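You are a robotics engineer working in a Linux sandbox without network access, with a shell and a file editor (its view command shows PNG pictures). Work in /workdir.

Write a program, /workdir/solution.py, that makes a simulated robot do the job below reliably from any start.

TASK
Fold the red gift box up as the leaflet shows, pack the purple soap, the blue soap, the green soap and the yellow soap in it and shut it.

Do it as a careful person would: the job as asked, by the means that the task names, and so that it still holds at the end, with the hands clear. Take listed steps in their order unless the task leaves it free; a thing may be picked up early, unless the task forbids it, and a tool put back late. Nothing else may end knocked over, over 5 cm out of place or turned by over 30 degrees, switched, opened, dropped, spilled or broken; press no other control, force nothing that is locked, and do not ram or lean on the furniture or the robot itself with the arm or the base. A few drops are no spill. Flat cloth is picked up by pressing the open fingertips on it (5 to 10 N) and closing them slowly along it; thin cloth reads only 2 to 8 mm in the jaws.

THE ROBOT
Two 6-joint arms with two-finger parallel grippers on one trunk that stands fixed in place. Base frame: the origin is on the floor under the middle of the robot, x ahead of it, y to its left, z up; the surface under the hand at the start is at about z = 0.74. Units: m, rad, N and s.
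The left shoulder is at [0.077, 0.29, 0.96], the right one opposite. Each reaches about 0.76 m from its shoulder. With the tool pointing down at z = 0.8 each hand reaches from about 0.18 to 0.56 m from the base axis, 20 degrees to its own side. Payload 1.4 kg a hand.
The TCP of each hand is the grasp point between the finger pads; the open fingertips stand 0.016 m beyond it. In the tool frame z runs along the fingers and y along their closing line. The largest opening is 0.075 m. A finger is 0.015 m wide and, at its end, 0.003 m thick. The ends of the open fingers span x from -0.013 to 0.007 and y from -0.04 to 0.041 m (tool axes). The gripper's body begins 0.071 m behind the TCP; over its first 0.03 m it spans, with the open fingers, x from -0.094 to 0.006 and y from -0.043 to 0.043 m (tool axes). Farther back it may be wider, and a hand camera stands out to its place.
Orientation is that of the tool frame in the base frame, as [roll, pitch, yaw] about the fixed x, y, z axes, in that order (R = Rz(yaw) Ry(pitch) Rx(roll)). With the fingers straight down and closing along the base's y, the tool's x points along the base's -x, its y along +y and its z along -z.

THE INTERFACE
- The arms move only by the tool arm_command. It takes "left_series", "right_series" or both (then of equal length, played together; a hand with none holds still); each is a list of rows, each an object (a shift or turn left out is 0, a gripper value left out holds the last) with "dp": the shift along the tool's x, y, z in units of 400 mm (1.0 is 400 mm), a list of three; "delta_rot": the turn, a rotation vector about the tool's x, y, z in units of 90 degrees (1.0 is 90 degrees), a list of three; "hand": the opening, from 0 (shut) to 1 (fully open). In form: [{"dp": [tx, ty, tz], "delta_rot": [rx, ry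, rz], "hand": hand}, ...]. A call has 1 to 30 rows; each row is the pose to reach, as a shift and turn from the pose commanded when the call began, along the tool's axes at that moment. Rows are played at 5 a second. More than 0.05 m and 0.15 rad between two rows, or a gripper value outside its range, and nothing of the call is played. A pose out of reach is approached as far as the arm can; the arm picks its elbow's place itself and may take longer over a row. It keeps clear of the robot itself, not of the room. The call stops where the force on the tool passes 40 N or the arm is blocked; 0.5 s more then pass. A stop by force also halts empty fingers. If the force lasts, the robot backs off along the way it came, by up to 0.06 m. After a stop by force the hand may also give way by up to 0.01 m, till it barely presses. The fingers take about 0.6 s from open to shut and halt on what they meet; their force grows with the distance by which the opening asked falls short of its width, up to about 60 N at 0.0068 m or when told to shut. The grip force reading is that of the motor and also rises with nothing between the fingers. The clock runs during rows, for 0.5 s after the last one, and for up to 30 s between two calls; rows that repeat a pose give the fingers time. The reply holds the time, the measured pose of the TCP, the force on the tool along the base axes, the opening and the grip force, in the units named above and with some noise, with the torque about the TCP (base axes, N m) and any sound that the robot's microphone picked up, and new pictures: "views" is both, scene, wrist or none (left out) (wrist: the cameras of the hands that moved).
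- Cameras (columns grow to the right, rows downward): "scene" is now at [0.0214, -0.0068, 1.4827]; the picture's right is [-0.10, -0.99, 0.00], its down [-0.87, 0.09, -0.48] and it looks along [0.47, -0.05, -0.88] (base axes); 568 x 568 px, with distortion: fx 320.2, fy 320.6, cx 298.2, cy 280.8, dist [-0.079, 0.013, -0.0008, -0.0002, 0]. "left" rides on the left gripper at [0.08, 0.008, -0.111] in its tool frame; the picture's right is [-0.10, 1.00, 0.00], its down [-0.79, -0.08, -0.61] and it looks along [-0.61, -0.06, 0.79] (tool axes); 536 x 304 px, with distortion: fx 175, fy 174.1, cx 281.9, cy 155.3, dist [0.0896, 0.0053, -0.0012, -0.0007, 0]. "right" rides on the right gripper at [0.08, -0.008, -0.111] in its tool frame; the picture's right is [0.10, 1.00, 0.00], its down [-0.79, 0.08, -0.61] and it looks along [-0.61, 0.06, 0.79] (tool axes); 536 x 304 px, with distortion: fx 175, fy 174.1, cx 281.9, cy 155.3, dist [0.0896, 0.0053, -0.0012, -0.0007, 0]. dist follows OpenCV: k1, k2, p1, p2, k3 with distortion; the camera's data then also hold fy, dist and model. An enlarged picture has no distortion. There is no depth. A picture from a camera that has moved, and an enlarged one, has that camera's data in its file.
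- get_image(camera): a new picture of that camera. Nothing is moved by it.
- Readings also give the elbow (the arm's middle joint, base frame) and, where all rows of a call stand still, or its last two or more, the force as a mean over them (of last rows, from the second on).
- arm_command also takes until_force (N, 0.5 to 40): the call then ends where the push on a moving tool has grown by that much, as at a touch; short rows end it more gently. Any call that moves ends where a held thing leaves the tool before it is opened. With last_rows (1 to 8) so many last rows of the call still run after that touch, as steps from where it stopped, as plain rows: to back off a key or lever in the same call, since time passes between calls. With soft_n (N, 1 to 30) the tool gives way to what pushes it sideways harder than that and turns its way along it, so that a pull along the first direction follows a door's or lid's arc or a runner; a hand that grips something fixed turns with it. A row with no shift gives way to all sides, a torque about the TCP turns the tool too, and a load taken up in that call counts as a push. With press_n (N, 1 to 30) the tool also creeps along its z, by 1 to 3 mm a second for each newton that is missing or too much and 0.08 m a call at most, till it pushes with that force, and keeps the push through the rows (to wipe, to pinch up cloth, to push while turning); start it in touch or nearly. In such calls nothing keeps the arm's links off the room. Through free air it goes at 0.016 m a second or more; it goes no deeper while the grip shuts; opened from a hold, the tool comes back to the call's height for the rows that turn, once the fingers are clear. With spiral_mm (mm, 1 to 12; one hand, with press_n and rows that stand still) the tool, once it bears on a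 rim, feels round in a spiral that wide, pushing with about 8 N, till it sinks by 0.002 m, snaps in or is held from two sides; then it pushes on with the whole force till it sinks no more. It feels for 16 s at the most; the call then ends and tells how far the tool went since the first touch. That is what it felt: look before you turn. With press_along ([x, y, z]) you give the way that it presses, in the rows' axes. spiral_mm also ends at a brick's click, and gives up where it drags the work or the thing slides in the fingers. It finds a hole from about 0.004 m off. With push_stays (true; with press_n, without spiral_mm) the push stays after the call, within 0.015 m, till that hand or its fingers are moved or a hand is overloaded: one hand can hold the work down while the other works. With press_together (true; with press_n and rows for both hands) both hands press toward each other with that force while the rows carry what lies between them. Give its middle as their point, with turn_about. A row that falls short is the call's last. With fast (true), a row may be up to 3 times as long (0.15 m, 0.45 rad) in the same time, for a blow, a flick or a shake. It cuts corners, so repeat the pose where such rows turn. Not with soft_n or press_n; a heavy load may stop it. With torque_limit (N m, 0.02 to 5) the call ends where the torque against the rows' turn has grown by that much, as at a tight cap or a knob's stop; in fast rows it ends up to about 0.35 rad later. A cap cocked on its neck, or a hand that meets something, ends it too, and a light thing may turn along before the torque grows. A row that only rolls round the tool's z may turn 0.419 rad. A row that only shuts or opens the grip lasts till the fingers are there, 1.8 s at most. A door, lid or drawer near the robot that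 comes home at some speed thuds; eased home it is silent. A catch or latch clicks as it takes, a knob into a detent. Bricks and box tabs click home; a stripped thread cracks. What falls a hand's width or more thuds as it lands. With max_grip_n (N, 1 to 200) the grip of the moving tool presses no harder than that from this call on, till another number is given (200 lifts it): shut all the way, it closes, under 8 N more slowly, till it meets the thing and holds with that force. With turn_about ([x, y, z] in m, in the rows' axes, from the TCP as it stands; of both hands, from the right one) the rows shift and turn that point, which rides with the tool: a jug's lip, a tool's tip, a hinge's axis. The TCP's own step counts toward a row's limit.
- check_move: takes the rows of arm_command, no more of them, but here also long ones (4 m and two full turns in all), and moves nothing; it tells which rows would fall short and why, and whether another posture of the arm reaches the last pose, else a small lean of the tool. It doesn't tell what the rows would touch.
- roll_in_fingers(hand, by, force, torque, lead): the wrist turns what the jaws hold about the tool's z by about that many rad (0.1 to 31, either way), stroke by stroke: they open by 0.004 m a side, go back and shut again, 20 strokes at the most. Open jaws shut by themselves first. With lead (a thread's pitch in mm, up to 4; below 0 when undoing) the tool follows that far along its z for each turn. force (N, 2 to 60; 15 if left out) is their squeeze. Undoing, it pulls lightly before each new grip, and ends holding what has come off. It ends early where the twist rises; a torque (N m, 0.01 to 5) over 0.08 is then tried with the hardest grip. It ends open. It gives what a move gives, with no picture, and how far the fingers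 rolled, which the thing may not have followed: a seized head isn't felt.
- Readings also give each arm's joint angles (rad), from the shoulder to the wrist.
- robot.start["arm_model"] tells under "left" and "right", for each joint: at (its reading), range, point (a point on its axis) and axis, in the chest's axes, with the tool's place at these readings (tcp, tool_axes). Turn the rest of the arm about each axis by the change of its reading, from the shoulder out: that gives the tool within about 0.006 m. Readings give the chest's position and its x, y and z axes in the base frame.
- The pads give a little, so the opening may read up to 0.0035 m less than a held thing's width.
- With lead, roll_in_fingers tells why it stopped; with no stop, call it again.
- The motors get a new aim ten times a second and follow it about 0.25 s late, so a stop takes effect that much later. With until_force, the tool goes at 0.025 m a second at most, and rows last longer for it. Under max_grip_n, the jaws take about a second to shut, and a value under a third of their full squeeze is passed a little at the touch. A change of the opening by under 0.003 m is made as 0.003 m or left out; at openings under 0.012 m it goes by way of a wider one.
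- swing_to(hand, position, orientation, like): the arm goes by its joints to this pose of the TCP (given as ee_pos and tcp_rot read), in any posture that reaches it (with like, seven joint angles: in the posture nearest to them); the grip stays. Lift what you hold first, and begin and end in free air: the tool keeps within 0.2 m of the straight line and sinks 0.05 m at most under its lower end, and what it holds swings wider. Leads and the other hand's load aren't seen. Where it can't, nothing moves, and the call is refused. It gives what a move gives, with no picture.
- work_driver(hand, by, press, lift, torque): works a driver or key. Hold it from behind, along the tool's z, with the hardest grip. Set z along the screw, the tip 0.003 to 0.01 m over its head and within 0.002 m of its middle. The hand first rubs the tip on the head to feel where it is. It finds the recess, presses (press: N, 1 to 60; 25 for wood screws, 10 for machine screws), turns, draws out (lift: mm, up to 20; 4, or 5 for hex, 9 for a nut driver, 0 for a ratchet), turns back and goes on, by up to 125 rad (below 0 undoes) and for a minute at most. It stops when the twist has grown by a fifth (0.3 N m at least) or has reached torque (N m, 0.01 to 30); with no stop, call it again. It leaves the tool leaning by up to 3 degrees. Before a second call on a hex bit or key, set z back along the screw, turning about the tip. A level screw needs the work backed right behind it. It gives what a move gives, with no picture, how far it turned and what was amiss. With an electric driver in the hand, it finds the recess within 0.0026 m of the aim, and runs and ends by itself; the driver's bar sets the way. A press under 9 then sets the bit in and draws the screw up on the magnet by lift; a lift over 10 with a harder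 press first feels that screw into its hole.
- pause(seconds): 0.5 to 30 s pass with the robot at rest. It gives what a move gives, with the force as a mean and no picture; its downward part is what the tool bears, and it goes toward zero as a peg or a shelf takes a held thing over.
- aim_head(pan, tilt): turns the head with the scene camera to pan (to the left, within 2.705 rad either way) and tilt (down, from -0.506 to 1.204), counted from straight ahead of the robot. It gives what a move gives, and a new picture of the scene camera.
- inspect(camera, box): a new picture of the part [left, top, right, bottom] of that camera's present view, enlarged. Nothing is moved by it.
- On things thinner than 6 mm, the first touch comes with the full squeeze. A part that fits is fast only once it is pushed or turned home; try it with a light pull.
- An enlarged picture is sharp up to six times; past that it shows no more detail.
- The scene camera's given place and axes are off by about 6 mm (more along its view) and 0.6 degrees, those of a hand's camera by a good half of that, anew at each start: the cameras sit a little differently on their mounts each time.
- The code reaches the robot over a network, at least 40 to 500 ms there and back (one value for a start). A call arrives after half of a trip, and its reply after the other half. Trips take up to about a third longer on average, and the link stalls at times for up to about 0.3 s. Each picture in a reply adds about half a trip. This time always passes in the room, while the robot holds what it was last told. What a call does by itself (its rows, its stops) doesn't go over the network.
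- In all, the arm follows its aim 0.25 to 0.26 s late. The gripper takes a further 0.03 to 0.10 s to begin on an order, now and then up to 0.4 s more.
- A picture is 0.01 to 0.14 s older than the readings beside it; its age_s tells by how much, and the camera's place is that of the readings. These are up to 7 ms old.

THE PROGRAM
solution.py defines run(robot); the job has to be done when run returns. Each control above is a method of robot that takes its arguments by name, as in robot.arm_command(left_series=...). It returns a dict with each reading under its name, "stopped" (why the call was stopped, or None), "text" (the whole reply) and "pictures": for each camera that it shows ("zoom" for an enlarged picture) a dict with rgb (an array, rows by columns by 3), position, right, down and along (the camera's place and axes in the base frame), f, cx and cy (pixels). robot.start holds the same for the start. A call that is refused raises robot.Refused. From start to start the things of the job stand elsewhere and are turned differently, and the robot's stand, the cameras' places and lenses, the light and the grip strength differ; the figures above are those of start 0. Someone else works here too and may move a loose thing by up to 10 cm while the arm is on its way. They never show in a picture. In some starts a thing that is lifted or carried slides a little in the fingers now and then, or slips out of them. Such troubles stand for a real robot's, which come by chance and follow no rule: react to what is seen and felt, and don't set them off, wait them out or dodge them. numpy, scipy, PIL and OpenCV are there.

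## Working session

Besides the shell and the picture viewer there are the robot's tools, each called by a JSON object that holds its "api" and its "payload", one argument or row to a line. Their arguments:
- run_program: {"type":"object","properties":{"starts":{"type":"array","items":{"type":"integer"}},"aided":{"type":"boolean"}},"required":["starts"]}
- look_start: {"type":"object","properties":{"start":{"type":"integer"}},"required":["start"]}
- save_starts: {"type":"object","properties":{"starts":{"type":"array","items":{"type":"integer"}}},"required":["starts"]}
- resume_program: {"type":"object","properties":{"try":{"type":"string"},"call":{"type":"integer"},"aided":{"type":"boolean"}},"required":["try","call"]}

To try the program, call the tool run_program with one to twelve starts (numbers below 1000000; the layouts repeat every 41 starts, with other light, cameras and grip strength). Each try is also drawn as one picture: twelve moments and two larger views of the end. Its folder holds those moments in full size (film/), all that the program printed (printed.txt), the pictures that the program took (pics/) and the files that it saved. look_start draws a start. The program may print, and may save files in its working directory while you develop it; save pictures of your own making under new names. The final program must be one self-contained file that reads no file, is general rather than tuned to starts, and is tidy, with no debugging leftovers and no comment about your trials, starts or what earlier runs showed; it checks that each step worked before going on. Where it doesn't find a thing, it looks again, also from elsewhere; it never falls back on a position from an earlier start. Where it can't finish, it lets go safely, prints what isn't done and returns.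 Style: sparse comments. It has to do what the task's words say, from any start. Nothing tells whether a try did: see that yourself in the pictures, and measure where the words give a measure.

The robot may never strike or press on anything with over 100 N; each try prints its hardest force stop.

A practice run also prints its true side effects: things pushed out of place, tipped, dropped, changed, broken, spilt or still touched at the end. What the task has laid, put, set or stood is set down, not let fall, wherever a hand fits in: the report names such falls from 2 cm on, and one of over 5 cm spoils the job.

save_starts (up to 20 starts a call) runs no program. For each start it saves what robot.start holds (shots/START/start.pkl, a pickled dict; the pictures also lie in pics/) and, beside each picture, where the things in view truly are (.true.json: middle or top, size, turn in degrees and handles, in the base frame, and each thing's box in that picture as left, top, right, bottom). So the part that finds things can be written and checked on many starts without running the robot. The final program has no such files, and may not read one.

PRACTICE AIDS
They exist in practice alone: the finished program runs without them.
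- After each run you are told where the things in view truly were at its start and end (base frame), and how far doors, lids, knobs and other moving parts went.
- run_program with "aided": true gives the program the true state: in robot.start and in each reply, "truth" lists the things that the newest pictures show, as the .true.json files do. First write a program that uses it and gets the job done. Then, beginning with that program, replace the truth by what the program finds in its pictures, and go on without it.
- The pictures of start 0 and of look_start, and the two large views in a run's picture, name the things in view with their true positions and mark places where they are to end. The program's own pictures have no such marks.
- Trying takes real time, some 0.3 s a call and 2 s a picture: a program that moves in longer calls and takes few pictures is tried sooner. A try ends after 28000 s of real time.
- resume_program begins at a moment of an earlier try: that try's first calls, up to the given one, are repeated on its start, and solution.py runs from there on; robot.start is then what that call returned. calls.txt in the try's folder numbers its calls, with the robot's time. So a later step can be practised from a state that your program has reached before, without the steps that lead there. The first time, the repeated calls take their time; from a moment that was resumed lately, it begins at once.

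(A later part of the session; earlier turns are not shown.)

```bash
cd /workdir && ls old/dev1 runs | head -150 | tr '\n' ' '; echo; cat old/dev1/x2.py
```

```text
old/dev1: L.py ck.pkl ck.py e1.py e10.py e2.py e3.py e4.py e5.py e6.py e7.py e8.py e9.py kin.py lib0.py lib1.py mk.sh p1.py p10.py p11.py p12.py p13.py p14.py p15.py p16.py p17.py p18.py p19.py p2.py p20.py p3.py p4.py p5.py p6.py p7.py p8.py p9.py t1.py t10.py t11.py t12.py t13.py t14.py t15.py t16.py t17.py t2.py t3.py t4.py t5.py t6.py t7.py t8.py u.py vis0.py x0.py x1.py x2.py  runs: 002_start1 005_start19 006_start19 007_start19 008_start4 009_start4 010_start4 011_start4 012_start4 013_start4 014_start34 015_start34 016_start34 017_start34 018_start0 018_start34 018_start4 019_start25 020_start34 021_start34 022_start34 023_start34 024_start34 025_start34 026_start34 027_start34 028_start26 029_start26 030_start26 031_start26 032_start26 033_start26 034_start26 035_start26 036_start26 037_start26 038_start26 039_start26 040_start26 041_start26 042_start26 043_start26 044_start26 045_start26 046_start26 047_start26 048_start26 049_start26 050_start26 051_start26 052_start26 053_start26 054_start26 055_start26 056_start26 057_start26 058_start26 059_start26 060_start26 061_start26 062_start26 063_start26 064_start26 065_start26 066_start26 067_start26 068_start26 069_start1 069_start26 070_start0 070_start1 070_start14 070_start16 070_start26 070_start3 070_start4 070_start9 071_start26 072_start3 073_start0 073_start16 073_start26 073_start3 073_start4 073_start9 074_start0 074_start1 074_start14 074_start21 
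_D=np.arange(0,67,1.5); _TH=np.interp(_D,[0,15,30,48,66],[3,6,12,20,27]); _XN=-7-np.interp(_D,[0,15,30,66],[0,14,29,62]); _XP=7+np.interp(_D,[0,66],[0,2])
FP=MM*np.concatenate([np.c_[x,y,-_D] for x,y in((_XP,0*_D),(_XP,_TH),(_XN,0*_D),(_XN,_TH*0.8))])
def fingers(w,which=0):
    P=FP+[0,w/2,0]; return np.r_[P,P*[1,-1,1]] if which==0 else P*[1,which,1]
def touch(F,name,T,w,which=0):
    P=apply(inv(F)@T,fingers(w,which)); mid,half=EXTENT[name]; ok=(np.abs(P[:,:2]-mid[:2,3])<half[:2]).all(1)
    i=np.flatnonzero(ok)[np.argmax(P[ok,2])]; d=P[i,2]+HALF_CARD
    return shifted(T,-d*F[:3,2]),apply(F,P[i]-d*UP)
def score(b,h,S,without,every=3):
    S=S[::every]+S[-1:]
    m=99
    for T,w,X,p,f in S:
        m=min(m,b.merit(h,T[None],w,box=X,other=None,touching=True,without=without)[0],b.arm[h].solve(push(b,h,T,p,f))[1]*80 if b.arm[h].solve(T)[1]>0 else -9)
        if m<0: break
    return m
def choose(b,cands,without,lo=(-65,-60),hi=(65,60),show=3):
    best=sorted(((min(score(b,h,S,without),15)+bonus,h,tag,S) for bonus,h,tag,S in cands),key=lambda x:-x[0]); out=[]
    for m,h,tag,S in best[:25]:
        Tp,mp=find_pin(b,OTHER[h],[(s[0],s[1]) for s in S],[s[2] for s in S[::4]],lo,hi,N=2500); out.append((min(m,mp),m,mp,h,tag,S,Tp))
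        if min(m,mp)>10: break
    out.sort(key=lambda x:-x[0]); print([(round(o[1],1),round(o[2],1),o[3],o[4]) for o in out[:show]])
    if out[0][0]<0:
        for s in out[0][5][::2]: print(why(b,out[0][3],s[0],s[1],s[2],without))
        raise Failed("no plan")
    return out[0][3],out[0][5],out[0][6]
def drive(b,h,S,Tp,P=20,chunk=3,watch=True,**k):
    o=OTHER[h]; rows=[((push(b,h,T,p,f),w),b.loaded(o,Tp,-P*UP-f*[1,1,0]*max(0,1-6/(1e-6+np.hypot(*f[:2]))))) for T,w,X,p,f in S]
    for i in range(0,len(rows),chunk):
        b.play({h:[r[0] for r in rows[i:i+chunk]],o:[r[1] for r in rows[i:i+chunk]]},**k); j=min(i+chunk,len(rows))-1
        if watch: b.sh(h,j); b.see(pose_too=False)
def flap_steps(B,name,goal,l0,l1,k,along,L,M=0.25):
    a0=B.angles[name]; A=np.linspace(a0,goal,16); d=min(12,L*np.sin(a0*DEG)-1); S=[]
    for a in A:
        X=B.but({name:a}); w=np.interp(a,[a0,80],[60,30]); T,p=fork(X,name,np.interp(a,[60,goal],[l0,l1]),np.interp(a,[a0,a0+30],[d,12]),w,k,L,along)
        F=X.frames()[name]; r=np.linalg.norm(np.cross(p-F[:3,3],F[:3,1])); f=M/r*min(1,(a-a0)/20)*F[:3,2]-np.interp(a,[30,70],[8,1])*F[:3,0]
        S.append((T,w*MM,X,p,f))
    return S
def sweep(b,name,goal,L=48.2,lo=(-65,-60),hi=(65,60),watch=True):
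    B=b.box
    C=[(l0/5,h,(k,l0,l1,al),flap_steps(B,name,goal,l0,l1,k,al,L)) for h in SIDE for k in(1,-1) for l0,l1 in((20,0),(10,0),(10,-15),(3,-15)) for al in(-30,0,30)]
    h,S,Tp=choose(b,C,[name],lo,hi); o=OTHER[h]; b.park(h); pin(b,o,Tp,20); T0=S[0][0]; out=np.cross(B.frames()[name][:3,1],UP)
    b.travel(h,shifted(T0,0.035*UP+0.008*out),S[0][1]); b.move(h,shifted(T0,0.006*out),step=0.01,rest=1); b.sh(h,'in')
    drive(b,h,S,Tp,chunk=4,watch=watch)
    back=[(s[0],s[1]) for s in S[::-1] if s[2].angles[name]>0.58*(goal-12)-5][::2]
    b.play({h:back,o:[b.loaded(o,Tp,-20*UP)]*len(back)}); b.move(h,shifted(b.aim(h),0.04*UP)); b.see(pose_too=False)
    b.park(h); unpin(b,o,Tp); b.park(o); b.see()
def ear(b,name,goal=150,M=0.06,r=42,watch=True):
    B=b.box; a0=B.angles[name]; side='side'+name[-1]; s0=B.angles[side]; C=[]; states=[]
    up=np.sign(B.frames()[name][:3,1]@UP)
    for a in np.linspace(a0,goal,13):
        m=M*min(1,(a-a0)/20); X=B.but({name:a,side:s0+min(m/(r*MM)*0.044*np.cos(a*DEG)/0.3/DEG,10)}); states.append((X,X.frames()[name],m))
    for R in leaning(b.rng,60,30):
        S=[]
        for X,F,m in states:
            T,p=touch(F,name,pose(apply(F,[r*MM,up*0*MM,0]),R),0); S.append((T,0,X,p,m/(r*MM)*F[:3,2]))
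        C+=[(10*(-R[2,2]-1),h,np.round(R[:,2],1).tolist(),S) for h in SIDE]
    h,S,Tp=choose(b,C,[name]); o=OTHER[h]; b.park(h); pin(b,o,Tp,12); T0=shifted(S[0][0],-0.008*states[0][1][:3,2])
    b.travel(h,shifted(T0,0.04*UP),0); b.move(h,T0,step=0.015,rest=1); b.sh(h,'in')
    drive(b,h,S,Tp,P=12,chunk=13 if not watch else 3)
    b.play({h:[S[-2][0],S[-3][0],shifted(S[-4][0],0.035*UP)]}); b.see(pose_too=False)
    R=S[0][0][:3,:3]; y=np.sign(JOINT[name][1,3]*FLAT[side][1,1])*55*MM*np.sign(FLAT[side][1,1]); P=[]
    for a,m in((55,0),(75,0.05),(93,0.15)):
        F=B.but({side:a}).frames()[side]; T,p=touch(F,side,pose(apply(F,[0.032,y,0]),R),0); P.append(push(b,h,T,p,m/0.04*F[:3,2]))
    b.play({h:[shifted(P[0],0.035*UP)]+P+P[-1:]}); b.see(pose_too=False)
    b.play({h:[P[1],shifted(P[0],0.04*UP)]}); b.park(h); unpin(b,o,Tp); b.park(o); b.see()
def upright(B,name,lean,tilt,k):
    ax=B.frames()[name][:3,1]; o=np.cross(ax,UP); f=lean*DEG
    R=frame(-(UP*np.cos(f)+o*np.sin(f)),k*ax); return R@turn([0,tilt*DEG,0])
def roll_steps(B,lean,tilt,k,along=0,r=32):
    S=[]; a0=B.angles['front']; r0=B.angles['rim']; i0=B.angles['inner']
    key=[(a0,r0,i0,60),((2*a0+90)/3,r0+2,i0+2,60),((a0+180)/3,r0+4,i0+4,60),(90,max(r0,8),max(i0,8),60),(92,25,25,60),(92,35,35,60),(92,45,45,55),(92,52,52,46),(91,60,60,38),(90,68,68,30),(90,75,75,24),(90,82,82,17),(90,90,90,9)]
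    for n,(a,c,d,w) in enumerate(key):
        X=B.but({'front':a,'rim':c,'inner':d}); F=X.frames()['inner']; R=upright(B,'front',lean*np.interp(c,[45,80],[1,0]),tilt,k)
        sg=np.sign(R[:,1]@B.T[:3,1]); T=pose(apply(F,[r*MM,along*MM,0])-sg*R[:,1]*w*MM/2,R); T,p=touch(F,'inner',T,w*MM,sg)
        f=np.interp(n,[0,3,4,7,10],[0,3,7,7,3])*F[:3,2]*(c<70)-UP*3*(c>=70)
        S.append((T,w*MM,X,p,f))
    return S
def roll(b):
    B=b.box; C=[(-abs(l)/10-abs(t)/10,h,(k,l,t),roll_steps(B,l,t,k)) for h in SIDE for k in(1,-1) for l in(0,10) for t in(-20,0,20)]
    h,S,Tp=choose(b,C,['inner','rim','front'],(-65,20),(65,70)); o=OTHER[h]; b.park(h); pin(b,o,Tp,20); T0=shifted(S[0][0],-0.015*B.T[:3,1])
    b.travel(h,shifted(T0,0.04*UP),S[0][1]); b.move(h,T0,step=0.015,rest=1); b.sh(h,'in')
    drive(b,h,S,Tp,chunk=1); T=S[-1][0]
    b.play({h:[(T,0)]*5}); b.sh(h,'shut %.0f'%b.reply[h+'_grip_force']); b.see(pose_too=False); b.mark('squeezed')
    b.play({h:[(T,0.03)]*3+[shifted(T,0.06*UP)]}); b.see(pose_too=False); b.park(h); unpin(b,o,Tp); b.park(o); b.see()
def lift_steps(B,name,goal,l0,l1,tilt,k,along,L,N=14,M=0.27,edge0=0):
    a0=B.angles[name]; A=np.r_[a0,a0,a0,a0,a0+np.array([2,5,9,14,20,27,35]),np.linspace(a0+45,goal,max(2,int((goal-45)/12)))]; S=[]
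    for n,a in enumerate(A):
        X=B.but({name:a}); F=X.frames()[name]; lean=np.interp(a,[60,max(goal,100)],[l0,l1]); R=upright(B,name,lean,tilt,k); w=np.interp(a,[30,80],[50,30])*MM
        c=R[:,1]*np.sign(R[:,1]@np.cross(F[:3,1],UP)); edge=apply(F,[L*MM,along*MM,-1.5*MM]); d=np.interp(a-a0,[25,60],[L*np.sin(a0*DEG),12])*MM
        on=F[:3,0]@c>0; tip=edge+d*(R[:,2] if on else -F[:3,0]); p=edge if on else tip
        T=pose(tip-c*w/2+UP*0.007*abs(np.sin(tilt*DEG)),R); r=np.linalg.norm(np.cross(p-F[:3,3],F[:3,1]))
        f=M/r*min(1,(a-a0)/14)*F[:3,2]-np.interp(a-a0,[20,60],[N,1])*F[:3,0]
        if n<4: f=-UP*[5,5,5,2][n]-F[:3,0]*[0,0.5,1.1,1.1][n]*N
        if n==0: T=shifted(T,0.005*F[:3,0])
        S.append((T,w,X,p,f))
    return S
def lift(b,name,goal,L=48.2,lo=(-65,-60),hi=(65,60),watch=True,N=14,leans=((15,0),(8,0),(8,-15))):
    B=b.box
    C=[(l0/5-abs(t)/10,h,(k,l0,l1,t,al),lift_steps(B,name,goal,l0,l1,t,k,al,L,N)) for h in SIDE for k in(1,-1) for l0,l1 in leans for t in(0,) for al in(-15,0,15)]
    h,S,Tp=choose(b,C,[name,'inner','rim'],lo,hi); o=OTHER[h]; b.park(h); pin(b,o,Tp,22); T0=S[0][0]
    b.travel(h,shifted(T0,0.035*UP),S[0][1]); b.play({h:[shifted(T0,0.012*UP),shifted(T0,0.004*UP)]+[push(b,h,shifted(T0,-0.002*UP),S[0][3],S[0][4])]*2}); b.sh(h,'in')
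    dz=(b.where(h)-T0)[2,3]; print('dz',dz*1000); S=[(shifted(s[0],dz*UP),)+s[1:] for s in S]
    drive(b,h,S[1:],Tp,P=22,chunk=3 if watch else 30)
    back=[(s[0],s[1]) for s in S[::-1] if s[2].angles[name]>0.58*(goal-12)-5][::2]
    b.play({h:back,o:[b.loaded(o,Tp,-20*UP)]*len(back)}); b.move(h,shifted(b.aim(h),0.04*UP)); b.see(pose_too=False)
    b.park(h); unpin(b,o,Tp); b.park(o); b.see()
def chain_steps(B,names,key,l0,l1,tilt,k,along,L,N,M):
    name=names[-1]; S=[]; key=[key[0]]*3+key; a0=sum(key[0]); top=sum(key[-1])
    for n,an in enumerate(key):
        a=sum(an); X=B.but(zip(names,an)); F=X.frames()[name]; lean=np.interp(a,[60,max(top,100)],[l0,l1]); R=upright(B,names[0],lean,tilt,k); w=np.interp(a,[30,80],[50,30])*MM
        c=R[:,1]*np.sign(R[:,1]@np.cross(F[:3,1],UP)); edge=apply(F,[L*MM,along*MM,-1.5*MM]); d=np.interp(a-a0,[25,60],[L*np.sin(a0*DEG),11])*MM
        on=F[:3,0]@c>0; tip=edge+d*(R[:,2] if on else -F[:3,0]); p=edge if on else tip
        T=pose(tip-c*w/2+UP*0.007*abs(np.sin(tilt*DEG)),R); r=np.linalg.norm(np.cross(p-F[:3,3],F[:3,1]))
        f=(M(a) if callable(M) else M)/r*min(1,(a-a0)/14)*F[:3,2]-np.interp(a-a0,[20,60],[N,1])*F[:3,0]
        if a>125: f=(M(a) if callable(M) else M)/r*(F[:3,2]+np.interp(a,[125,145],[0,0.4])*-F[:3,0])
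        if n<4: f=-UP*[5,5,5,2][n]-F[:3,0]*[0,0.5,1.1,1.1][n]*N
        if n==0: T=shifted(T,0.005*F[:3,0])
        S.append((T,w,X,p,f))
    return S
def chain(b,names,key,L,lo=(-65,-60),hi=(65,60),chunk=3,N=14,M=0.27,leans=((15,0),(8,0),(8,-15)),alongs=(-15,0,15),nback=4,P=22,hold=False):
    B=b.box
    C=[(l0/5-abs(t)/10,h,(k,l0,l1,t,al),chain_steps(B,names,key,l0,l1,t,k,al,L,N,M)) for h in SIDE for k in(1,-1) for l0,l1 in leans for t in(0,) for al in alongs]
    h,S,Tp=choose(b,C,names,lo,hi); o=OTHER[h]; b.park(h); pin(b,o,Tp,P); T0=S[0][0]
    b.travel(h,shifted(T0,0.035*UP),S[0][1]); b.play({h:[shifted(T0,0.012*UP),shifted(T0,0.004*UP)]+[push(b,h,shifted(T0,-0.002*UP),S[0][3],S[0][4])]*2}); b.sh(h,'in')
    dz=(b.where(h)-T0)[2,3]; print('dz',dz*1000); S=[(shifted(s[0],dz*UP),)+s[1:] for s in S]
    drive(b,h,S[1:10],Tp,P=P,chunk=9); drive(b,h,S[10:],Tp,P=P,chunk=chunk)
    back=[(s[0],s[1]) for s in S[::-1]][:nback]
    b.play({h:back,o:[b.loaded(o,Tp,-20*UP)]*len(back)}); b.move(h,shifted(b.aim(h),0.05*UP)); b.see(pose_too=False)
    b.park(h); unpin(b,o,Tp); b.park(o); b.see()
def roll_steps(B,lean,tilt,k,along=0,r=34):
    S=[]; a0=B.angles['front']; r0=B.angles['rim']; i0=B.angles['inner']
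    key=[(a0,r0,i0,60),((a0+88)/2,r0+8,i0+3,60),(88,r0+12,8,60),(89,55,14,60),(89,75,14,60),(89,88,16,54),(89,90,32,45),(89,90,48,35),(89,90,62,26),(89,90,76,17),(90,90,90,9)]
    for n,(a,c,d,w) in enumerate(key):
        X=B.but({'front':a,'rim':c,'inner':d}); F=X.frames()['inner']; R=upright(B,'front',lean*np.interp(c+d,[90,160],[1,0]),tilt,k)
        sg=np.sign(R[:,1]@B.T[:3,1]); T=pose(apply(F,[r*MM,along*MM,0])-sg*R[:,1]*w*MM/2,R); T,p=touch(F,'inner',T,w*MM,sg)
        f=np.interp(n,[0,2,3,5],[0,2,5,7])*F[:3,2]*(n<8)-UP*3*(n>=8)
        S.append((T,w*MM,X,p,f))
    return S
def show(s,quiet=False,**k):
    T=Dev.see0(s,True,**k)
    if not quiet: print('      ',s.n,' '.join('%s %.0f'%(n.replace('front ear','fe').replace('back ear','be'),s.box.angles[n]) for n in CREASES if abs(s.box.angles[n])>0.7 and not(s.box.angles['rim']>80 and n[:4] in('fron','rim','inne','side'))),[T['box'][k] for k in('centre','yaw','tilt')] if 'box' in T else '',s.reply.get('sounds',''))
    return T
Dev.see0=Dev.see; Dev.see=show
def lever(b,names,key,L,lo,hi,chunk=3,N=12,M=0.27,leans=((15,0),(8,0),(8,-15)),alongs=(0,),nback=4,P=22,first=None):
    B=b.box; name=names[-1]
    C=[(l0/5,h,(k,l0,l1,0,al),chain_steps(B,names,key(B),l0,l1,0,k,al,L,N,M)) for h in SIDE for k in(1,-1) for l0,l1 in leans for al in alongs]
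    tags={id(c[3]):c[2] for c in C}
    h,S,Tp=choose(b,C,names,lo,hi); o=OTHER[h]; b.park(h); pin(b,o,Tp,P); k,l0,l1,t,al=tags[id(S)]; b.travel(h,shifted(S[0][0],0.035*UP),S[0][1])
    for i in range(4):
        S=chain_steps(b.box,names,key(b.box),l0,l1,0,k,al,L,N,M); T0=S[0][0]; a0=sum(b.box.angles[n] for n in names)
        b.play({h:[shifted(T0,0.012*UP+0.003*B.frames()[name][:3,0]),shifted(T0,0.004*UP)]+[push(b,h,shifted(T0,-0.002*UP),S[0][3],S[0][4])]*2}); b.sh(h,'in')
        dz=(b.where(h)-T0)[2,3]; S=[(shifted(s[0],dz*UP),)+s[1:] for s in S]
        if a0>4.5 or not first: break
        drive(b,h,S[1:first],Tp,P=P,chunk=30); back=[S[first-2][0],S[first-3][0],shifted(T0,0.012*UP+0.006*B.frames()[name][:3,0])]
        b.play({h:back,o:[b.loaded(o,Tp,-P*UP)]*3}); b.see(pose_too=False)
    drive(b,h,S[1:10],Tp,P=P,chunk=9); drive(b,h,S[10:],Tp,P=P,chunk=chunk)
    back=[(s[0],s[1]) for s in S[::-1]][:nback]
    b.play({h:back,o:[b.loaded(o,Tp,-20*UP)]*len(back)}); b.move(h,shifted(b.aim(h),0.05*UP)); b.see(pose_too=False)
    b.park(h); unpin(b,o,Tp); b.park(o); b.see()
def side(b,name):
    def key(B):
        a0=B.angles[name]; return [(a,) for a in [a0+a for a in(0,2,5,9,14,20,27,35)]+[a for a in(45,58,72,86,100,114,127,138,147,155,161) if a>a0+40]]
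    lever(b,[name],key,48.2,(-70,-22),(70,22),N=13,M=lambda a:np.interp(a,[130,145,160],[0.3,0.55,0.75]),nback=7,leans=((15,0),(8,0),(3,-10)),first=10)
def ear_steps(B,name,A,k,tilts,r=32,depth=16,side=86,w=0.004):
    S=[]; sd='side'+name[-1]
    for a,t,s in zip(A,tilts,np.interp(A,[A[0],A[0]+20],[B.angles[sd],side])):
        X=B.but({name:a,sd:s}); F=X.frames()[name]; up=np.sign(F[2,1]); p=apply(F,[r*MM,up*(22-depth)*MM,0])
        S.append((pose(p,frame(-up*F[:3,1],k*F[:3,0])@turn([0,t*DEG,0])),w,X,p,np.zeros(3)))
    return S
def ear2(b,name,goal=150,watch=True):
    B=b.box; a0=B.angles[name]; A=np.linspace(a0,goal,13); rest=0.58*(goal-12)
    C=[(-abs(t0)/10-abs(t1)/10,h,(k,t0,t1),ear_steps(B,name,A,k,np.linspace(t0,t1,13),r=30 if k<0 else 38)) for h in SIDE for k in(1,-1) for t0 in(-20,0,20) for t1 in(-20,0,20)]
< truncated lines 174-485 >
...; tip=edge+d*MM*(R[:,2] if on else -F[:3,0])
    return pose(tip-c*w/2,R),w,X,(edge if on else tip),F
def pass1(B,k,N=5):
    S=[]
    for n,an in enumerate([(0,0)]*4+[(2,2),(5,5),(9,9),(13,14),(15,21),(16,29),(16,37),(17,45),(17,52)]):
        T,w,X,p,F=lid_fork(B,an,20,k,0,0.066); f=0.25/0.18*min(1,sum(an)/14)*F[:3,2]-N*F[:3,0]
        if n<4: f=-UP*[5,5,5,2][n]-F[:3,0]*[0,0.5,1.1,1.1][n]*N
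        S.append((shifted(T,0.005*F[:3,0]*(n==0)),w,X,p,f))
    return S
def pass2(B,k,lean=48):
    d0=B.angles['lid']; S=[]
    for n,(a,c,l,d) in enumerate([(0,d0,lean,15),(3,d0+3,lean,35),(8,max(d0+7,24),lean,55),(14,30,lean,68),(24,30,lean-3,70),(36,30,lean-12,70),(48,30,lean-22,70),(60,30,15,70),(72,30,8,68),(82,31,3,60),(88,34,0,50),(86,44,0,42),(84,54,0,36),(83,63,0,32),(83,71,0,30),(85,77,0,30),(88,82,0,30),(90,86,0,30),(90,90,0,30)]):
        T,w,X,p,F=lid_fork(B,(a,c),l,k,d,0.074); S.append((T,w,X,p,0.3/(0.2-d*MM)*min(1,n/3)*F[:3,2]-F[:3,0]*np.interp(n,[0,2,4,5],[0,2,2,0])))
    return S
def shut(b):
    B=b.box; h='right'; o='left'; k=-1; W=['lid','flap','wing+','wing-','back']
    for kk in(1,-1): print(kk,score(b,h,pass1(B,kk),W),[round(score(b,h,[s],W)) for s in pass2(B.but({'lid':19}),kk)])
    S=pass2(B.but({'lid':19}),k); n=11
    soaps=b.room.soaps; b.room.soaps={}; Tp,mp=find_pin(b,o,[(s[0],s[1]) for s in S[:n]],[s[2] for s in S[:n:2]],(20,-35),(45,-15),most=60); Tp=shifted(Tp,0.021*UP); print('pin',mp,Tp[:3,2])
    b.park(h); pin(b,o,Tp,14); S=pass1(B,k); T0=shifted(S[0][0],0.003*B.T[:3,1]); b.travel(h,shifted(T0,0.06*UP+0.005*B.T[:3,1]),S[0][1])
    b.play({h:[shifted(T0,0.03*UP+0.008*B.T[:3,1]),shifted(T0,0.012*UP),shifted(T0,0.004*UP),T0]})
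    for j0,j1 in((1,9),(9,11),(11,13)): drive(b,h,S[j0:j1],Tp,P=14,chunk=30,watch=False); see_back(b)
    b.play({h:[s[0] for s in S[:-6:-1]]+[shifted(S[-5][0],0.04*B.T[:3,1]+0.03*UP),shifted(S[-5][0],0.06*B.T[:3,1]+0.06*UP)]}); see_back(b)
    S=pass2(b.box,k); T0=shifted(S[0][0],0.008*B.T[:3,1]); b.travel(h,backed(T0,0.06),S[0][1]); b.move(h,T0,step=0.02)
    for j in range(0,n,2): drive(b,h,S[j:min(n,j+2)],Tp,P=14,watch=False); see_back(b)
    b.play({o:[b.loaded(o,Tp,-4*UP),Tp,shifted(Tp,0.03*UP),shifted(Tp,0.05*UP-0.03*B.T[:3,1]),shifted(Tp,0.05*UP-0.07*B.T[:3,1]),shifted(Tp,0.05*UP-0.11*B.T[:3,1]),shifted(Tp,0.05*UP-0.15*B.T[:3,1])]}); see_back(b)
    for T,w,X,p,f in S[n:]: b.play({h:[push(b,h,T,p,f)]}); see_back(b)
    b.play({h:[push(b,h,T,p,-8*UP)]*3}); b.sh(h,'pressed'); see_back(b); b.mark('down')
    for z in(2,20,60): b.play({h:[shifted(T,z*MM*UP)]*2}); see_back(b)
def pass2(B,k):
    d0=B.angles['lid']; S=[]
    for n,(a,c,l,d) in enumerate([(0,d0,35,12),(3,d0+3,35,22),(8,max(d0+7,24),35,30),(13,32,35,30),(16,42,32,30),(17,54,28,30),(18,66,25,30),(19,78,25,30),(20,90,25,30),(20,100,25,30)]):
        T,w,X,p,F=lid_fork(B,(a,c),l,k,d,0.074); S.append((T,w,X,p,2*min(1,n/3)*F[:3,2]-F[:3,0]*np.interp(n,[0,2,4,5],[0,2,2,0])))
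    return S
def pass3(B,k):
    d0=B.angles['lid']; S=[]
    for n,(a,c,l,s) in enumerate([(3,d0,50,150),(10,d0+4,50,110),(14,55,50,70),(16,54,50,45),(28,54,48,40),(42,54,45,40),(55,54,42,40),(67,54,38,40),(78,54,34,40),(86,55,30,45),(89,58,28,65),(89,64,26,85),(89,70,24,105),(89,76,22,120),(90,82,20,130),(90,86,20,135),(90,90,20,135)]):
        X=B.but({'back':a,'lid':c}); F=X.frames()['lid']; R=upright(B,'back',l,0,k); p=apply(F,[s*MM,0,-1.5*MM-3*MM])
        if n<3: p=apply(B.but({'back':16,'lid':54}).frames()['lid'],[0.045,0,-0.0045])-R[:,2]*(s-45)*MM
        S.append((pose(p,R),0,X,p,(n>3)*0.3/(s*MM+0.048*np.cos(c*DEG))*F[:3,2]))
    return S
def shut(b):
    h='right'; o='left'; k=-1; W=['lid','flap','wing+','wing-','back']; B=b.box
    T=pose(B.point(0,190,3),upright(B,'back',0,0,k)); D=np.array([0.01,-0.11,0]); pin(b,h,T,12); b.play({h:[b.loaded(h,X,-12*UP+6*unit(D)) for X in between(T,shifted(T,D),0.015)]}); unpin(b,h,shifted(T,D)); b.park(h)
    if not b.see(): b.box.T=shifted(b.box.T,D)
    B=b.box; S3=pass3(B.but({'lid':50}),k); n=8
    print(score(b,h,pass1(B,k),W),[round(score(b,h,[s],W)) for s in pass2(B.but({'lid':19}),k)+S3])
    S=pass2(B.but({'lid':19}),k)
    soaps=b.room.soaps; b.room.soaps={}; Tp,mp=find_pin(b,o,[(s[0],s[1]) for s in S+S3[:n]],[S[-1][2],S3[n-1][2]],(20,-40),(45,-15),most=60); Tp=shifted(Tp,0.021*UP); print('pin',mp,Tp[:3,2])
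    pin(b,o,Tp,14); S=pass1(B,k); T0=shifted(S[0][0],0.003*B.T[:3,1]); b.travel(h,shifted(T0,0.06*UP+0.005*B.T[:3,1]),S[0][1])
    b.play({h:[shifted(T0,0.03*UP+0.008*B.T[:3,1]),shifted(T0,0.012*UP),shifted(T0,0.004*UP),T0]})
    for j0,j1 in((1,9),(9,11),(11,13)): drive(b,h,S[j0:j1],Tp,P=14,chunk=30,watch=False); see_back(b)
    b.play({h:[s[0] for s in S[:-6:-1]]+[shifted(S[-5][0],0.04*B.T[:3,1]+0.03*UP),shifted(S[-5][0],0.06*B.T[:3,1]+0.06*UP)]}); see_back(b)
    S=pass2(b.box,k); T0=shifted(S[0][0],0.008*B.T[:3,1]); b.travel(h,backed(T0,0.06),S[0][1]); b.move(h,T0,step=0.02)
    for j in range(0,len(S),3): drive(b,h,S[j:j+3],Tp,P=14,watch=False); see_back(b)
    b.play({h:[s[0] for s in S[:3:-1]]+[shifted(S[4][0],0.03*B.T[:3,1]+0.03*UP),shifted(S[4][0],0.04*B.T[:3,1]+0.08*UP)]}); see_back(b); b.mark('upright')
    S=pass3(b.box,k); b.travel(h,shifted(S[0][0],0.03*B.T[:3,1]+0.0*UP),0)
    for j in range(0,n,2): drive(b,h,S[j:min(n,j+2)],Tp,P=14,watch=False); see_back(b)
    Tq=pose(B.point(20,-91,30),upright(B,'front',25,0,np.sign(Tp[:3,0]@B.frames()['front'][:3,1]))); print(b.merit(o,Tq[None],0,touching=True,other=None))
    b.play({o:[b.loaded(o,Tp,-4*UP),Tp,shifted(Tp,0.035*UP),shifted(Tp,0.045*UP-0.03*B.T[:3,1]),shifted(Tq,0.04*UP-0.02*B.T[:3,1]),shifted(Tq,-0.015*B.T[:3,1]),b.loaded(o,Tq,3*B.T[:3,1])]}); see_back(b)
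    for T,w,X,p,f in S[n:]: b.play({h:[push(b,h,T,p,f)]}); see_back(b)
    b.play({h:[push(b,h,T,p,-8*UP-2*B.T[:3,1])]*3}); b.sh(h,'pressed'); see_back(b); b.mark('down')
    for z in(2,20,60): b.play({h:[shifted(T,z*MM*UP)]*2}); see_back(b)
def see_back(b):
    b.see(quiet=True); L=b.truth.get('lid')
    if 'back wall' not in b.truth and L:
        z=L['centre'][2]-0.7415; l=b.box.angles['lid']*DEG; y=apply(inv(b.box.T),L['centre'])[1]-0.0865
        b.box.angles['back']=(np.arctan2(z,y)-np.arctan2(0.0816*np.sin(l),0.048+0.0816*np.cos(l)))/DEG
    print('    ',b.n,[round(float(b.box.angles[k])) for k in('back','lid','flap','wing+','wing-')],[b.truth['box'][k] for k in('centre','yaw','tilt')] if 'box' in b.truth else '')
def wedge(B,k,A):
    S=[]; a0=B.angles['back']
    for a in A:
        X=B.but({'back':a}); F=X.frames()['back']; lean=np.interp(a,[44,90],[57,45]); R=upright(B,'back',lean,0,k)
        c=apply(F,[0.0495,0,-1.5*MM]); zc=c[2]-TABLE
        if a<44: p=c-B.T[:3,1]*max(0,zc-0.006)/np.tan(44*DEG); p[2]=TABLE+0.004; n=unit(UP*0.7-B.T[:3,1]*0.7); arm=0.048*np.cos((44-a)*DEG)
        else: r=np.interp(a,[44,70],[20,34])*MM; p=apply(F,[r,0,-0.004]); n=F[:3,2]; arm=max(r,0.034)
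        S.append((pose(p,R),0,X,p,n*0.3/arm*min(1,(a-a0)/(14 if a0<20 else 90-a0))))
    return S
def fork_shut(B,k):
    S=[]; X=B.but({'back':90}); p=apply(X.frames()['back'],[0.028,0,-0.003])
    for lean,w in((48,0),(52,20),(54,40),(54,60),(52,72),(46,72),(40,72),(34,72),(28,72),(23,72),(19,72),(17,72)):
        R=upright(B,'back',lean,0,k); c=R[:,1]*np.sign(R[:,1]@UP); q=p+c*(w+3)*MM; d=apply(inv(B.T),q)-[0,0.0865,0.0495]
        lid=max(B.angles['lid'],90-np.arctan2(d[2],-d[1])/DEG) if w>50 else B.angles['lid']; Y=X.but({'lid':lid}); g=np.interp(lid,[B.angles['lid'],90],[0,5])
        f1=-B.T[:3,1]*7; f2=g*Y.frames()['lid'][:3,2]; T=pose(p+c*w*MM/2,R)
        S.append((T,w*MM,Y,T[:3,3],f1+f2,np.cross(p-T[:3,3],f1)+np.cross(q-T[:3,3],f2)))
    return S
def pass1(B,k,N=5,lean=30):
    S=[]
    for n,an in enumerate([(0,0)]*4+[(2,2),(5,5),(9,9),(13,14),(15,21),(16,29),(16,37),(17,45),(17,52)]):
        T,w,X,p,F=lid_fork(B,an,lean,k,0,0.066); f=0.25/0.18*min(1,sum(an)/14)*F[:3,2]-N*F[:3,0]
        if n<4: f=-UP*[5,5,5,2][n]-F[:3,0]*[0,0.5,1.1,1.1][n]*N
        S.append((shifted(T,0.005*F[:3,0]*(n==0)),w,X,p,f))
    return S
def raise_back(b):
    h='right'; o='left'; k=-1; W=['lid','flap','wing+','wing-','back']; B=b.box; Y=B.T[:3,1]
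    S=pass2(B.but({'lid':19}),k)[:-1]; V=wedge(B.but({'lid':44}),k,[8,12,17,24,32,40,48,58,68])
    Tp,mp=find_pin(b,o,[(s[0],s[1]) for s in S+V],[S[-1][2],V[-1][2]],(-25,-50),(25,40),most=60); print('pin',mp,Tp[:3,2])
    pin(b,o,Tp,14); S=pass1(B,k); T0=shifted(S[0][0],0.003*Y); b.travel(h,shifted(T0,0.06*UP+0.03*Y),S[0][1])
    b.play({h:[shifted(T0,0.03*UP+0.02*Y),shifted(T0,0.012*UP+0.008*Y),shifted(T0,0.004*UP+0.003*Y),T0]})
    for j0,j1 in((1,9),(9,11),(11,13)): drive(b,h,S[j0:j1],Tp,P=14,chunk=30,watch=False); see_back(b)
    b.play({h:[s[0] for s in S[:-6:-1]]+[shifted(S[-5][0],0.04*Y+0.03*UP),shifted(S[-5][0],0.06*Y+0.06*UP)]}); see_back(b)
    S=pass2(b.box,k)[:-1]; T0=shifted(S[0][0],0.008*Y); b.travel(h,shifted(backed(T0,0.06),0.02*Y),S[0][1]); b.move(h,T0,step=0.02)
    for j in range(0,len(S),3): drive(b,h,S[j:j+3],Tp,P=14,watch=False); see_back(b)
    b.play({h:[s[0] for s in S[:3:-1]]+[shifted(S[4][0],0.03*Y+0.03*UP),shifted(S[4][0],0.04*Y+0.08*UP)]}); see_back(b); b.mark('upright')
    S=wedge(b.box,k,[b.box.angles['back'],12,17,24,32,40,48,58,68])
    T0=shifted(S[0][0],0.03*Y+0.008*UP); b.travel(h,shifted(T0,0.06*Y+0.02*UP),0); b.move(h,T0,step=0.02); b.move(h,shifted(S[0][0],0.008*Y),rest=1); b.sh(h,'in'); see_back(b)
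    for j in range(0,len(S),2): drive(b,h,S[j:j+2],Tp,P=24,watch=False); b.sh(h,j); see_back(b)
    b.play({h:[S[-2][0],S[-3][0],shifted(S[-4][0],0.02*Y+0.005*UP),shifted(S[-4][0],0.05*Y+0.015*UP)],o:[b.loaded(o,Tp,-15*UP)]*4}); see_back(b)
    unpin(b,o,Tp); b.mark('raised')
def wedge(B,k,A):
    S=[]; a0=B.angles['back']
    for a in A:
        X=B.but({'back':a}); F=X.frames()['back']; lean=np.interp(a,[44,90],[57,45]); R=upright(B,'back',lean,0,k)
        c=apply(F,[0.0495,0,-1.5*MM]); zc=c[2]-TABLE
        if a<44: d=min(8*MM,max(0,zc-0.006)); p=c-B.T[:3,1]*d-UP*(d+0.002); p[2]=max(p[2],TABLE+0.004); n=unit(UP-B.T[:3,1]*np.interp(a,[10,24,44],[1,0.5,1])); arm=0.048*(n@F[:3,2])
        else: r=np.interp(a,[44,70],[38,36])*MM; p=apply(F,[r,0,-0.004]); n=F[:3,2]; arm=r
        S.append((pose(p,R),0,X,p,n*(np.interp(a,[24,45],[0.45,0.28]) if a0<20 else 0.28)/arm*min(1,(a-a0)/(14 if a0<20 else 90-a0))))
    return S
def fork_at(B,an,k,f1,M,w=72,s=None,lean=None):
    X=B.but(zip(('back','lid'),an)); F=X.frames(); p=apply(F['back'],[0.026,0,-0.0025])
    Q=apply(F['lid'],np.c_[np.arange(30,120)*MM,np.zeros(90),np.full(90,-0.003)]); i=np.argmin(np.abs(np.linalg.norm(Q-p,axis=1)-(w+3)*MM)); q=Q[i]; c=unit(q-p)
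    R=upright(B,'back',np.arcsin(c[2])/DEG if lean is None else lean,0,k); c=R[:,1]*np.sign(R[:,1]@c); T=pose(q-c*(w/2+3)*MM,R); p=q-c*(w+3)*MM
    f1=-B.T[:3,1]*f1; f2=M/((30+i)*MM)*F['lid'][:3,2]
    return T,w*MM,X,f1+f2,np.cross(p-T[:3,3],f1)+np.cross(q-T[:3,3],f2)
def tuck_at(B,lid,flap,k,F,lean=45,r=23):
    X=B.but({'back':90,'lid':lid,'flap':flap}); G=X.frames()['flap']; p=apply(G,[r*MM,0,-0.004]); return pose(p,upright(B,'front',lean,0,k)),F*X.frames()['lid'][:3,0]*-1
def close(b):
    h='right'; o='left'; k=-1; B=b.box.but(); Y=B.T[:3,1]; b0,l0,f0=(B.angles[n] for n in('back','lid','flap'))
    ko=max((1,-1),key=lambda k:min(b.merit(o,np.array([pose(B.point(0,-92,26),upright(B,'front',40,0,k)),tuck_at(B,66,f0,k,0)[0],tuck_at(B,80,105,k,0)[0]]),0,touching=True,other=None)))
    Tq=pose(B.point(0,-92,34),upright(B,'front',40,0,ko)); b.move(o,shifted(Tq,-0.015*Y),0); b.move(o,Tq,step=0.015,rest=1)
    S=[fork_on(B,an,k,s,l,N) for an,s,l,N in(((b0,l0),22,48,0),((60,l0),22,48,2),((70,l0),22,48,3),((80,l0),22,48,3.5),((89,l0+2),24,48,4),((90,52),36,48,3),((90,54),48,48,2.5),((90,56),60,48,2.5))]
    S+=[fork_at(B,(90,l),k,f,M) for l,f,M in((58,1,0.14),(62,2,0.16),(66,2,0.2))]
    b.travel(h,shifted(S[0][0],0.04*Y+0.01*UP),S[0][1]); b.move(h,S[0][0],step=0.015)
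    for j in range(0,len(S),2):
        b.play({h:[(b.loaded(h,s[0],s[3],s[4]),s[1]) for s in S[j:j+2]],o:[b.loaded(o,Tq,-s[3]*[1,1,0]*0.8) for s in S[j:j+2]]}); b.sh(h,j); see_back(b)
    b.mark('ajar'); A=lambda lid,f,M:(lambda s:b.loaded(h,s[0],s[3],s[4]))(fork_at(B,(90,lid),k,f,M))
    T0=tuck_at(B,66,f0,ko,0)[0]; b.play({o:[Tq,shifted(Tq,-0.025*Y),shifted(T0,-0.025*Y),shifted(T0,-0.008*Y)],h:[A(66,0,0.2)]*4}); see_back(b)
    for lid,flap,F in((66,f0,1),(66,(f0+110)/2,5),(67,110,9),(72,110,9),(77,108,9),(81,105,8)):
        T,f=tuck_at(B,lid,flap,ko,F); b.play({o:[b.loaded(o,T,f-UP*(lid>70))],h:[A(lid,F,0.15)]}); b.sh(o,(lid,flap)); see_back(b)
    b.play({o:[shifted(T,-0.004*Y+0.003*UP),shifted(T,-0.03*Y+0.01*UP)],h:[A(81,2,0.25),A(81,0,0.25)]}); see_back(b); b.mark('tucked')
    b.play({h:[A(85,0,0.4),A(90,0,0.5),A(90,0,0.6),A(90,0,0.6)]}); see_back(b)
    T=fork_at(B,(90,90),k,0,0)[0]; b.play({h:[T,shifted(T,0.01*Y+0.01*UP),shifted(T,0.02*Y+0.05*UP),shifted(T,0.04*Y+0.1*UP)]}); see_back(b); b.call('pause',seconds=20); see_back(b)
def fork_on(B,an,k,s,lean,N,w=72):
    X=B.but(zip(('back','lid'),an)); F=X.frames()['lid']; q=apply(F,[s*MM,0,-0.003]); R=upright(B,'back',lean,0,k); c=R[:,1]*np.sign(R[:,1]@UP); T=pose(q-c*(w/2+3)*MM,R); f=N*(F[:3,2]+0.3*F[:3,0]*(an[0]>85))
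    return T,w*MM,X,f,np.cross(q-T[:3,3],f)
def tuck(b,ko):
    h='right'; o='left'; k=-1; B=b.box.but(); Y=B.T[:3,1]; f0=B.angles['flap']; A=lambda lid,f,M:(lambda s:b.loaded(h,s[0],s[3],s[4]))(fork_at(B,(90,lid),k,f,M))
    for lid,flap,F in((68,f0,0.5),(68,(f0+110)/2,1.5),(69,110,2.5),(73,110,2.5),(77,108,2.5),(81,105,2.5)):
        T,f=tuck_at(B,lid,flap,ko,F); b.play({o:[b.loaded(o,T,f-UP*(lid>70))],h:[A(lid-2,F+1.5,0.15)]}); b.sh(o,(lid,flap)); b.sh(h); see_back(b)
    b.play({o:[shifted(T,-0.004*Y+0.003*UP),shifted(T,-0.03*Y+0.01*UP)],h:[A(81,2,0.25),A(81,1,0.25)]}); see_back(b); b.mark('tucked')
    b.play({h:[A(85,0,0.3),A(90,0,0.4),A(90,0,0.5),A(90,0,0.5)]}); see_back(b)
    T=fork_at(B,(90,90),k,0,0)[0]; b.play({h:[T,shifted(T,0.01*Y+0.01*UP),shifted(T,0.02*Y+0.05*UP),shifted(T,0.04*Y+0.1*UP)]}); see_back(b); b.call('pause',seconds=20); see_back(b)
def tuck(b,ko):
    h='right'; o='left'; k=-1; B=b.box.but(); Y=B.T[:3,1]; A=lambda lid,f,M:(lambda s:b.loaded(h,s[0],s[3],s[4]))(fork_at(B,(90,lid),k,f,M))
    H=lambda y,z,F=0:b.loaded(o,pose(B.point(0,y,z),upright(B,'front',35,0,ko)),F*Y)
    b.play({o:[H(-110,58),H(-110,56),H(-95,55),H(-85,55,1),H(-76,55,2),H(-76,55,2)],h:[A(66,f,0.15) for f in(0,0,0,1,2,2)]}); b.sh(o,'horn'); b.sh(h); see_back(b)
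    for lid,M in((72,0.2),(78,0.25),(84,0.3),(88,0.35)): b.play({h:[A(lid,2,M)]}); b.sh(o,lid); b.sh(h); see_back(b)
    b.play({o:[H(-85,57),H(-110,65)],h:[A(88,1,0.35),A(88,1,0.35)]}); see_back(b); b.mark('tucked')
    b.play({h:[A(90,0,0.4),A(90,0,0.5),A(90,0,0.6)]}); see_back(b)
    T=fork_at(B,(90,90),k,0,0)[0]; b.play({h:[T,shifted(T,0.01*Y+0.01*UP),shifted(T,0.02*Y+0.05*UP),shifted(T,0.04*Y+0.1*UP)]}); see_back(b); b.call('pause',seconds=20); see_back(b)
```

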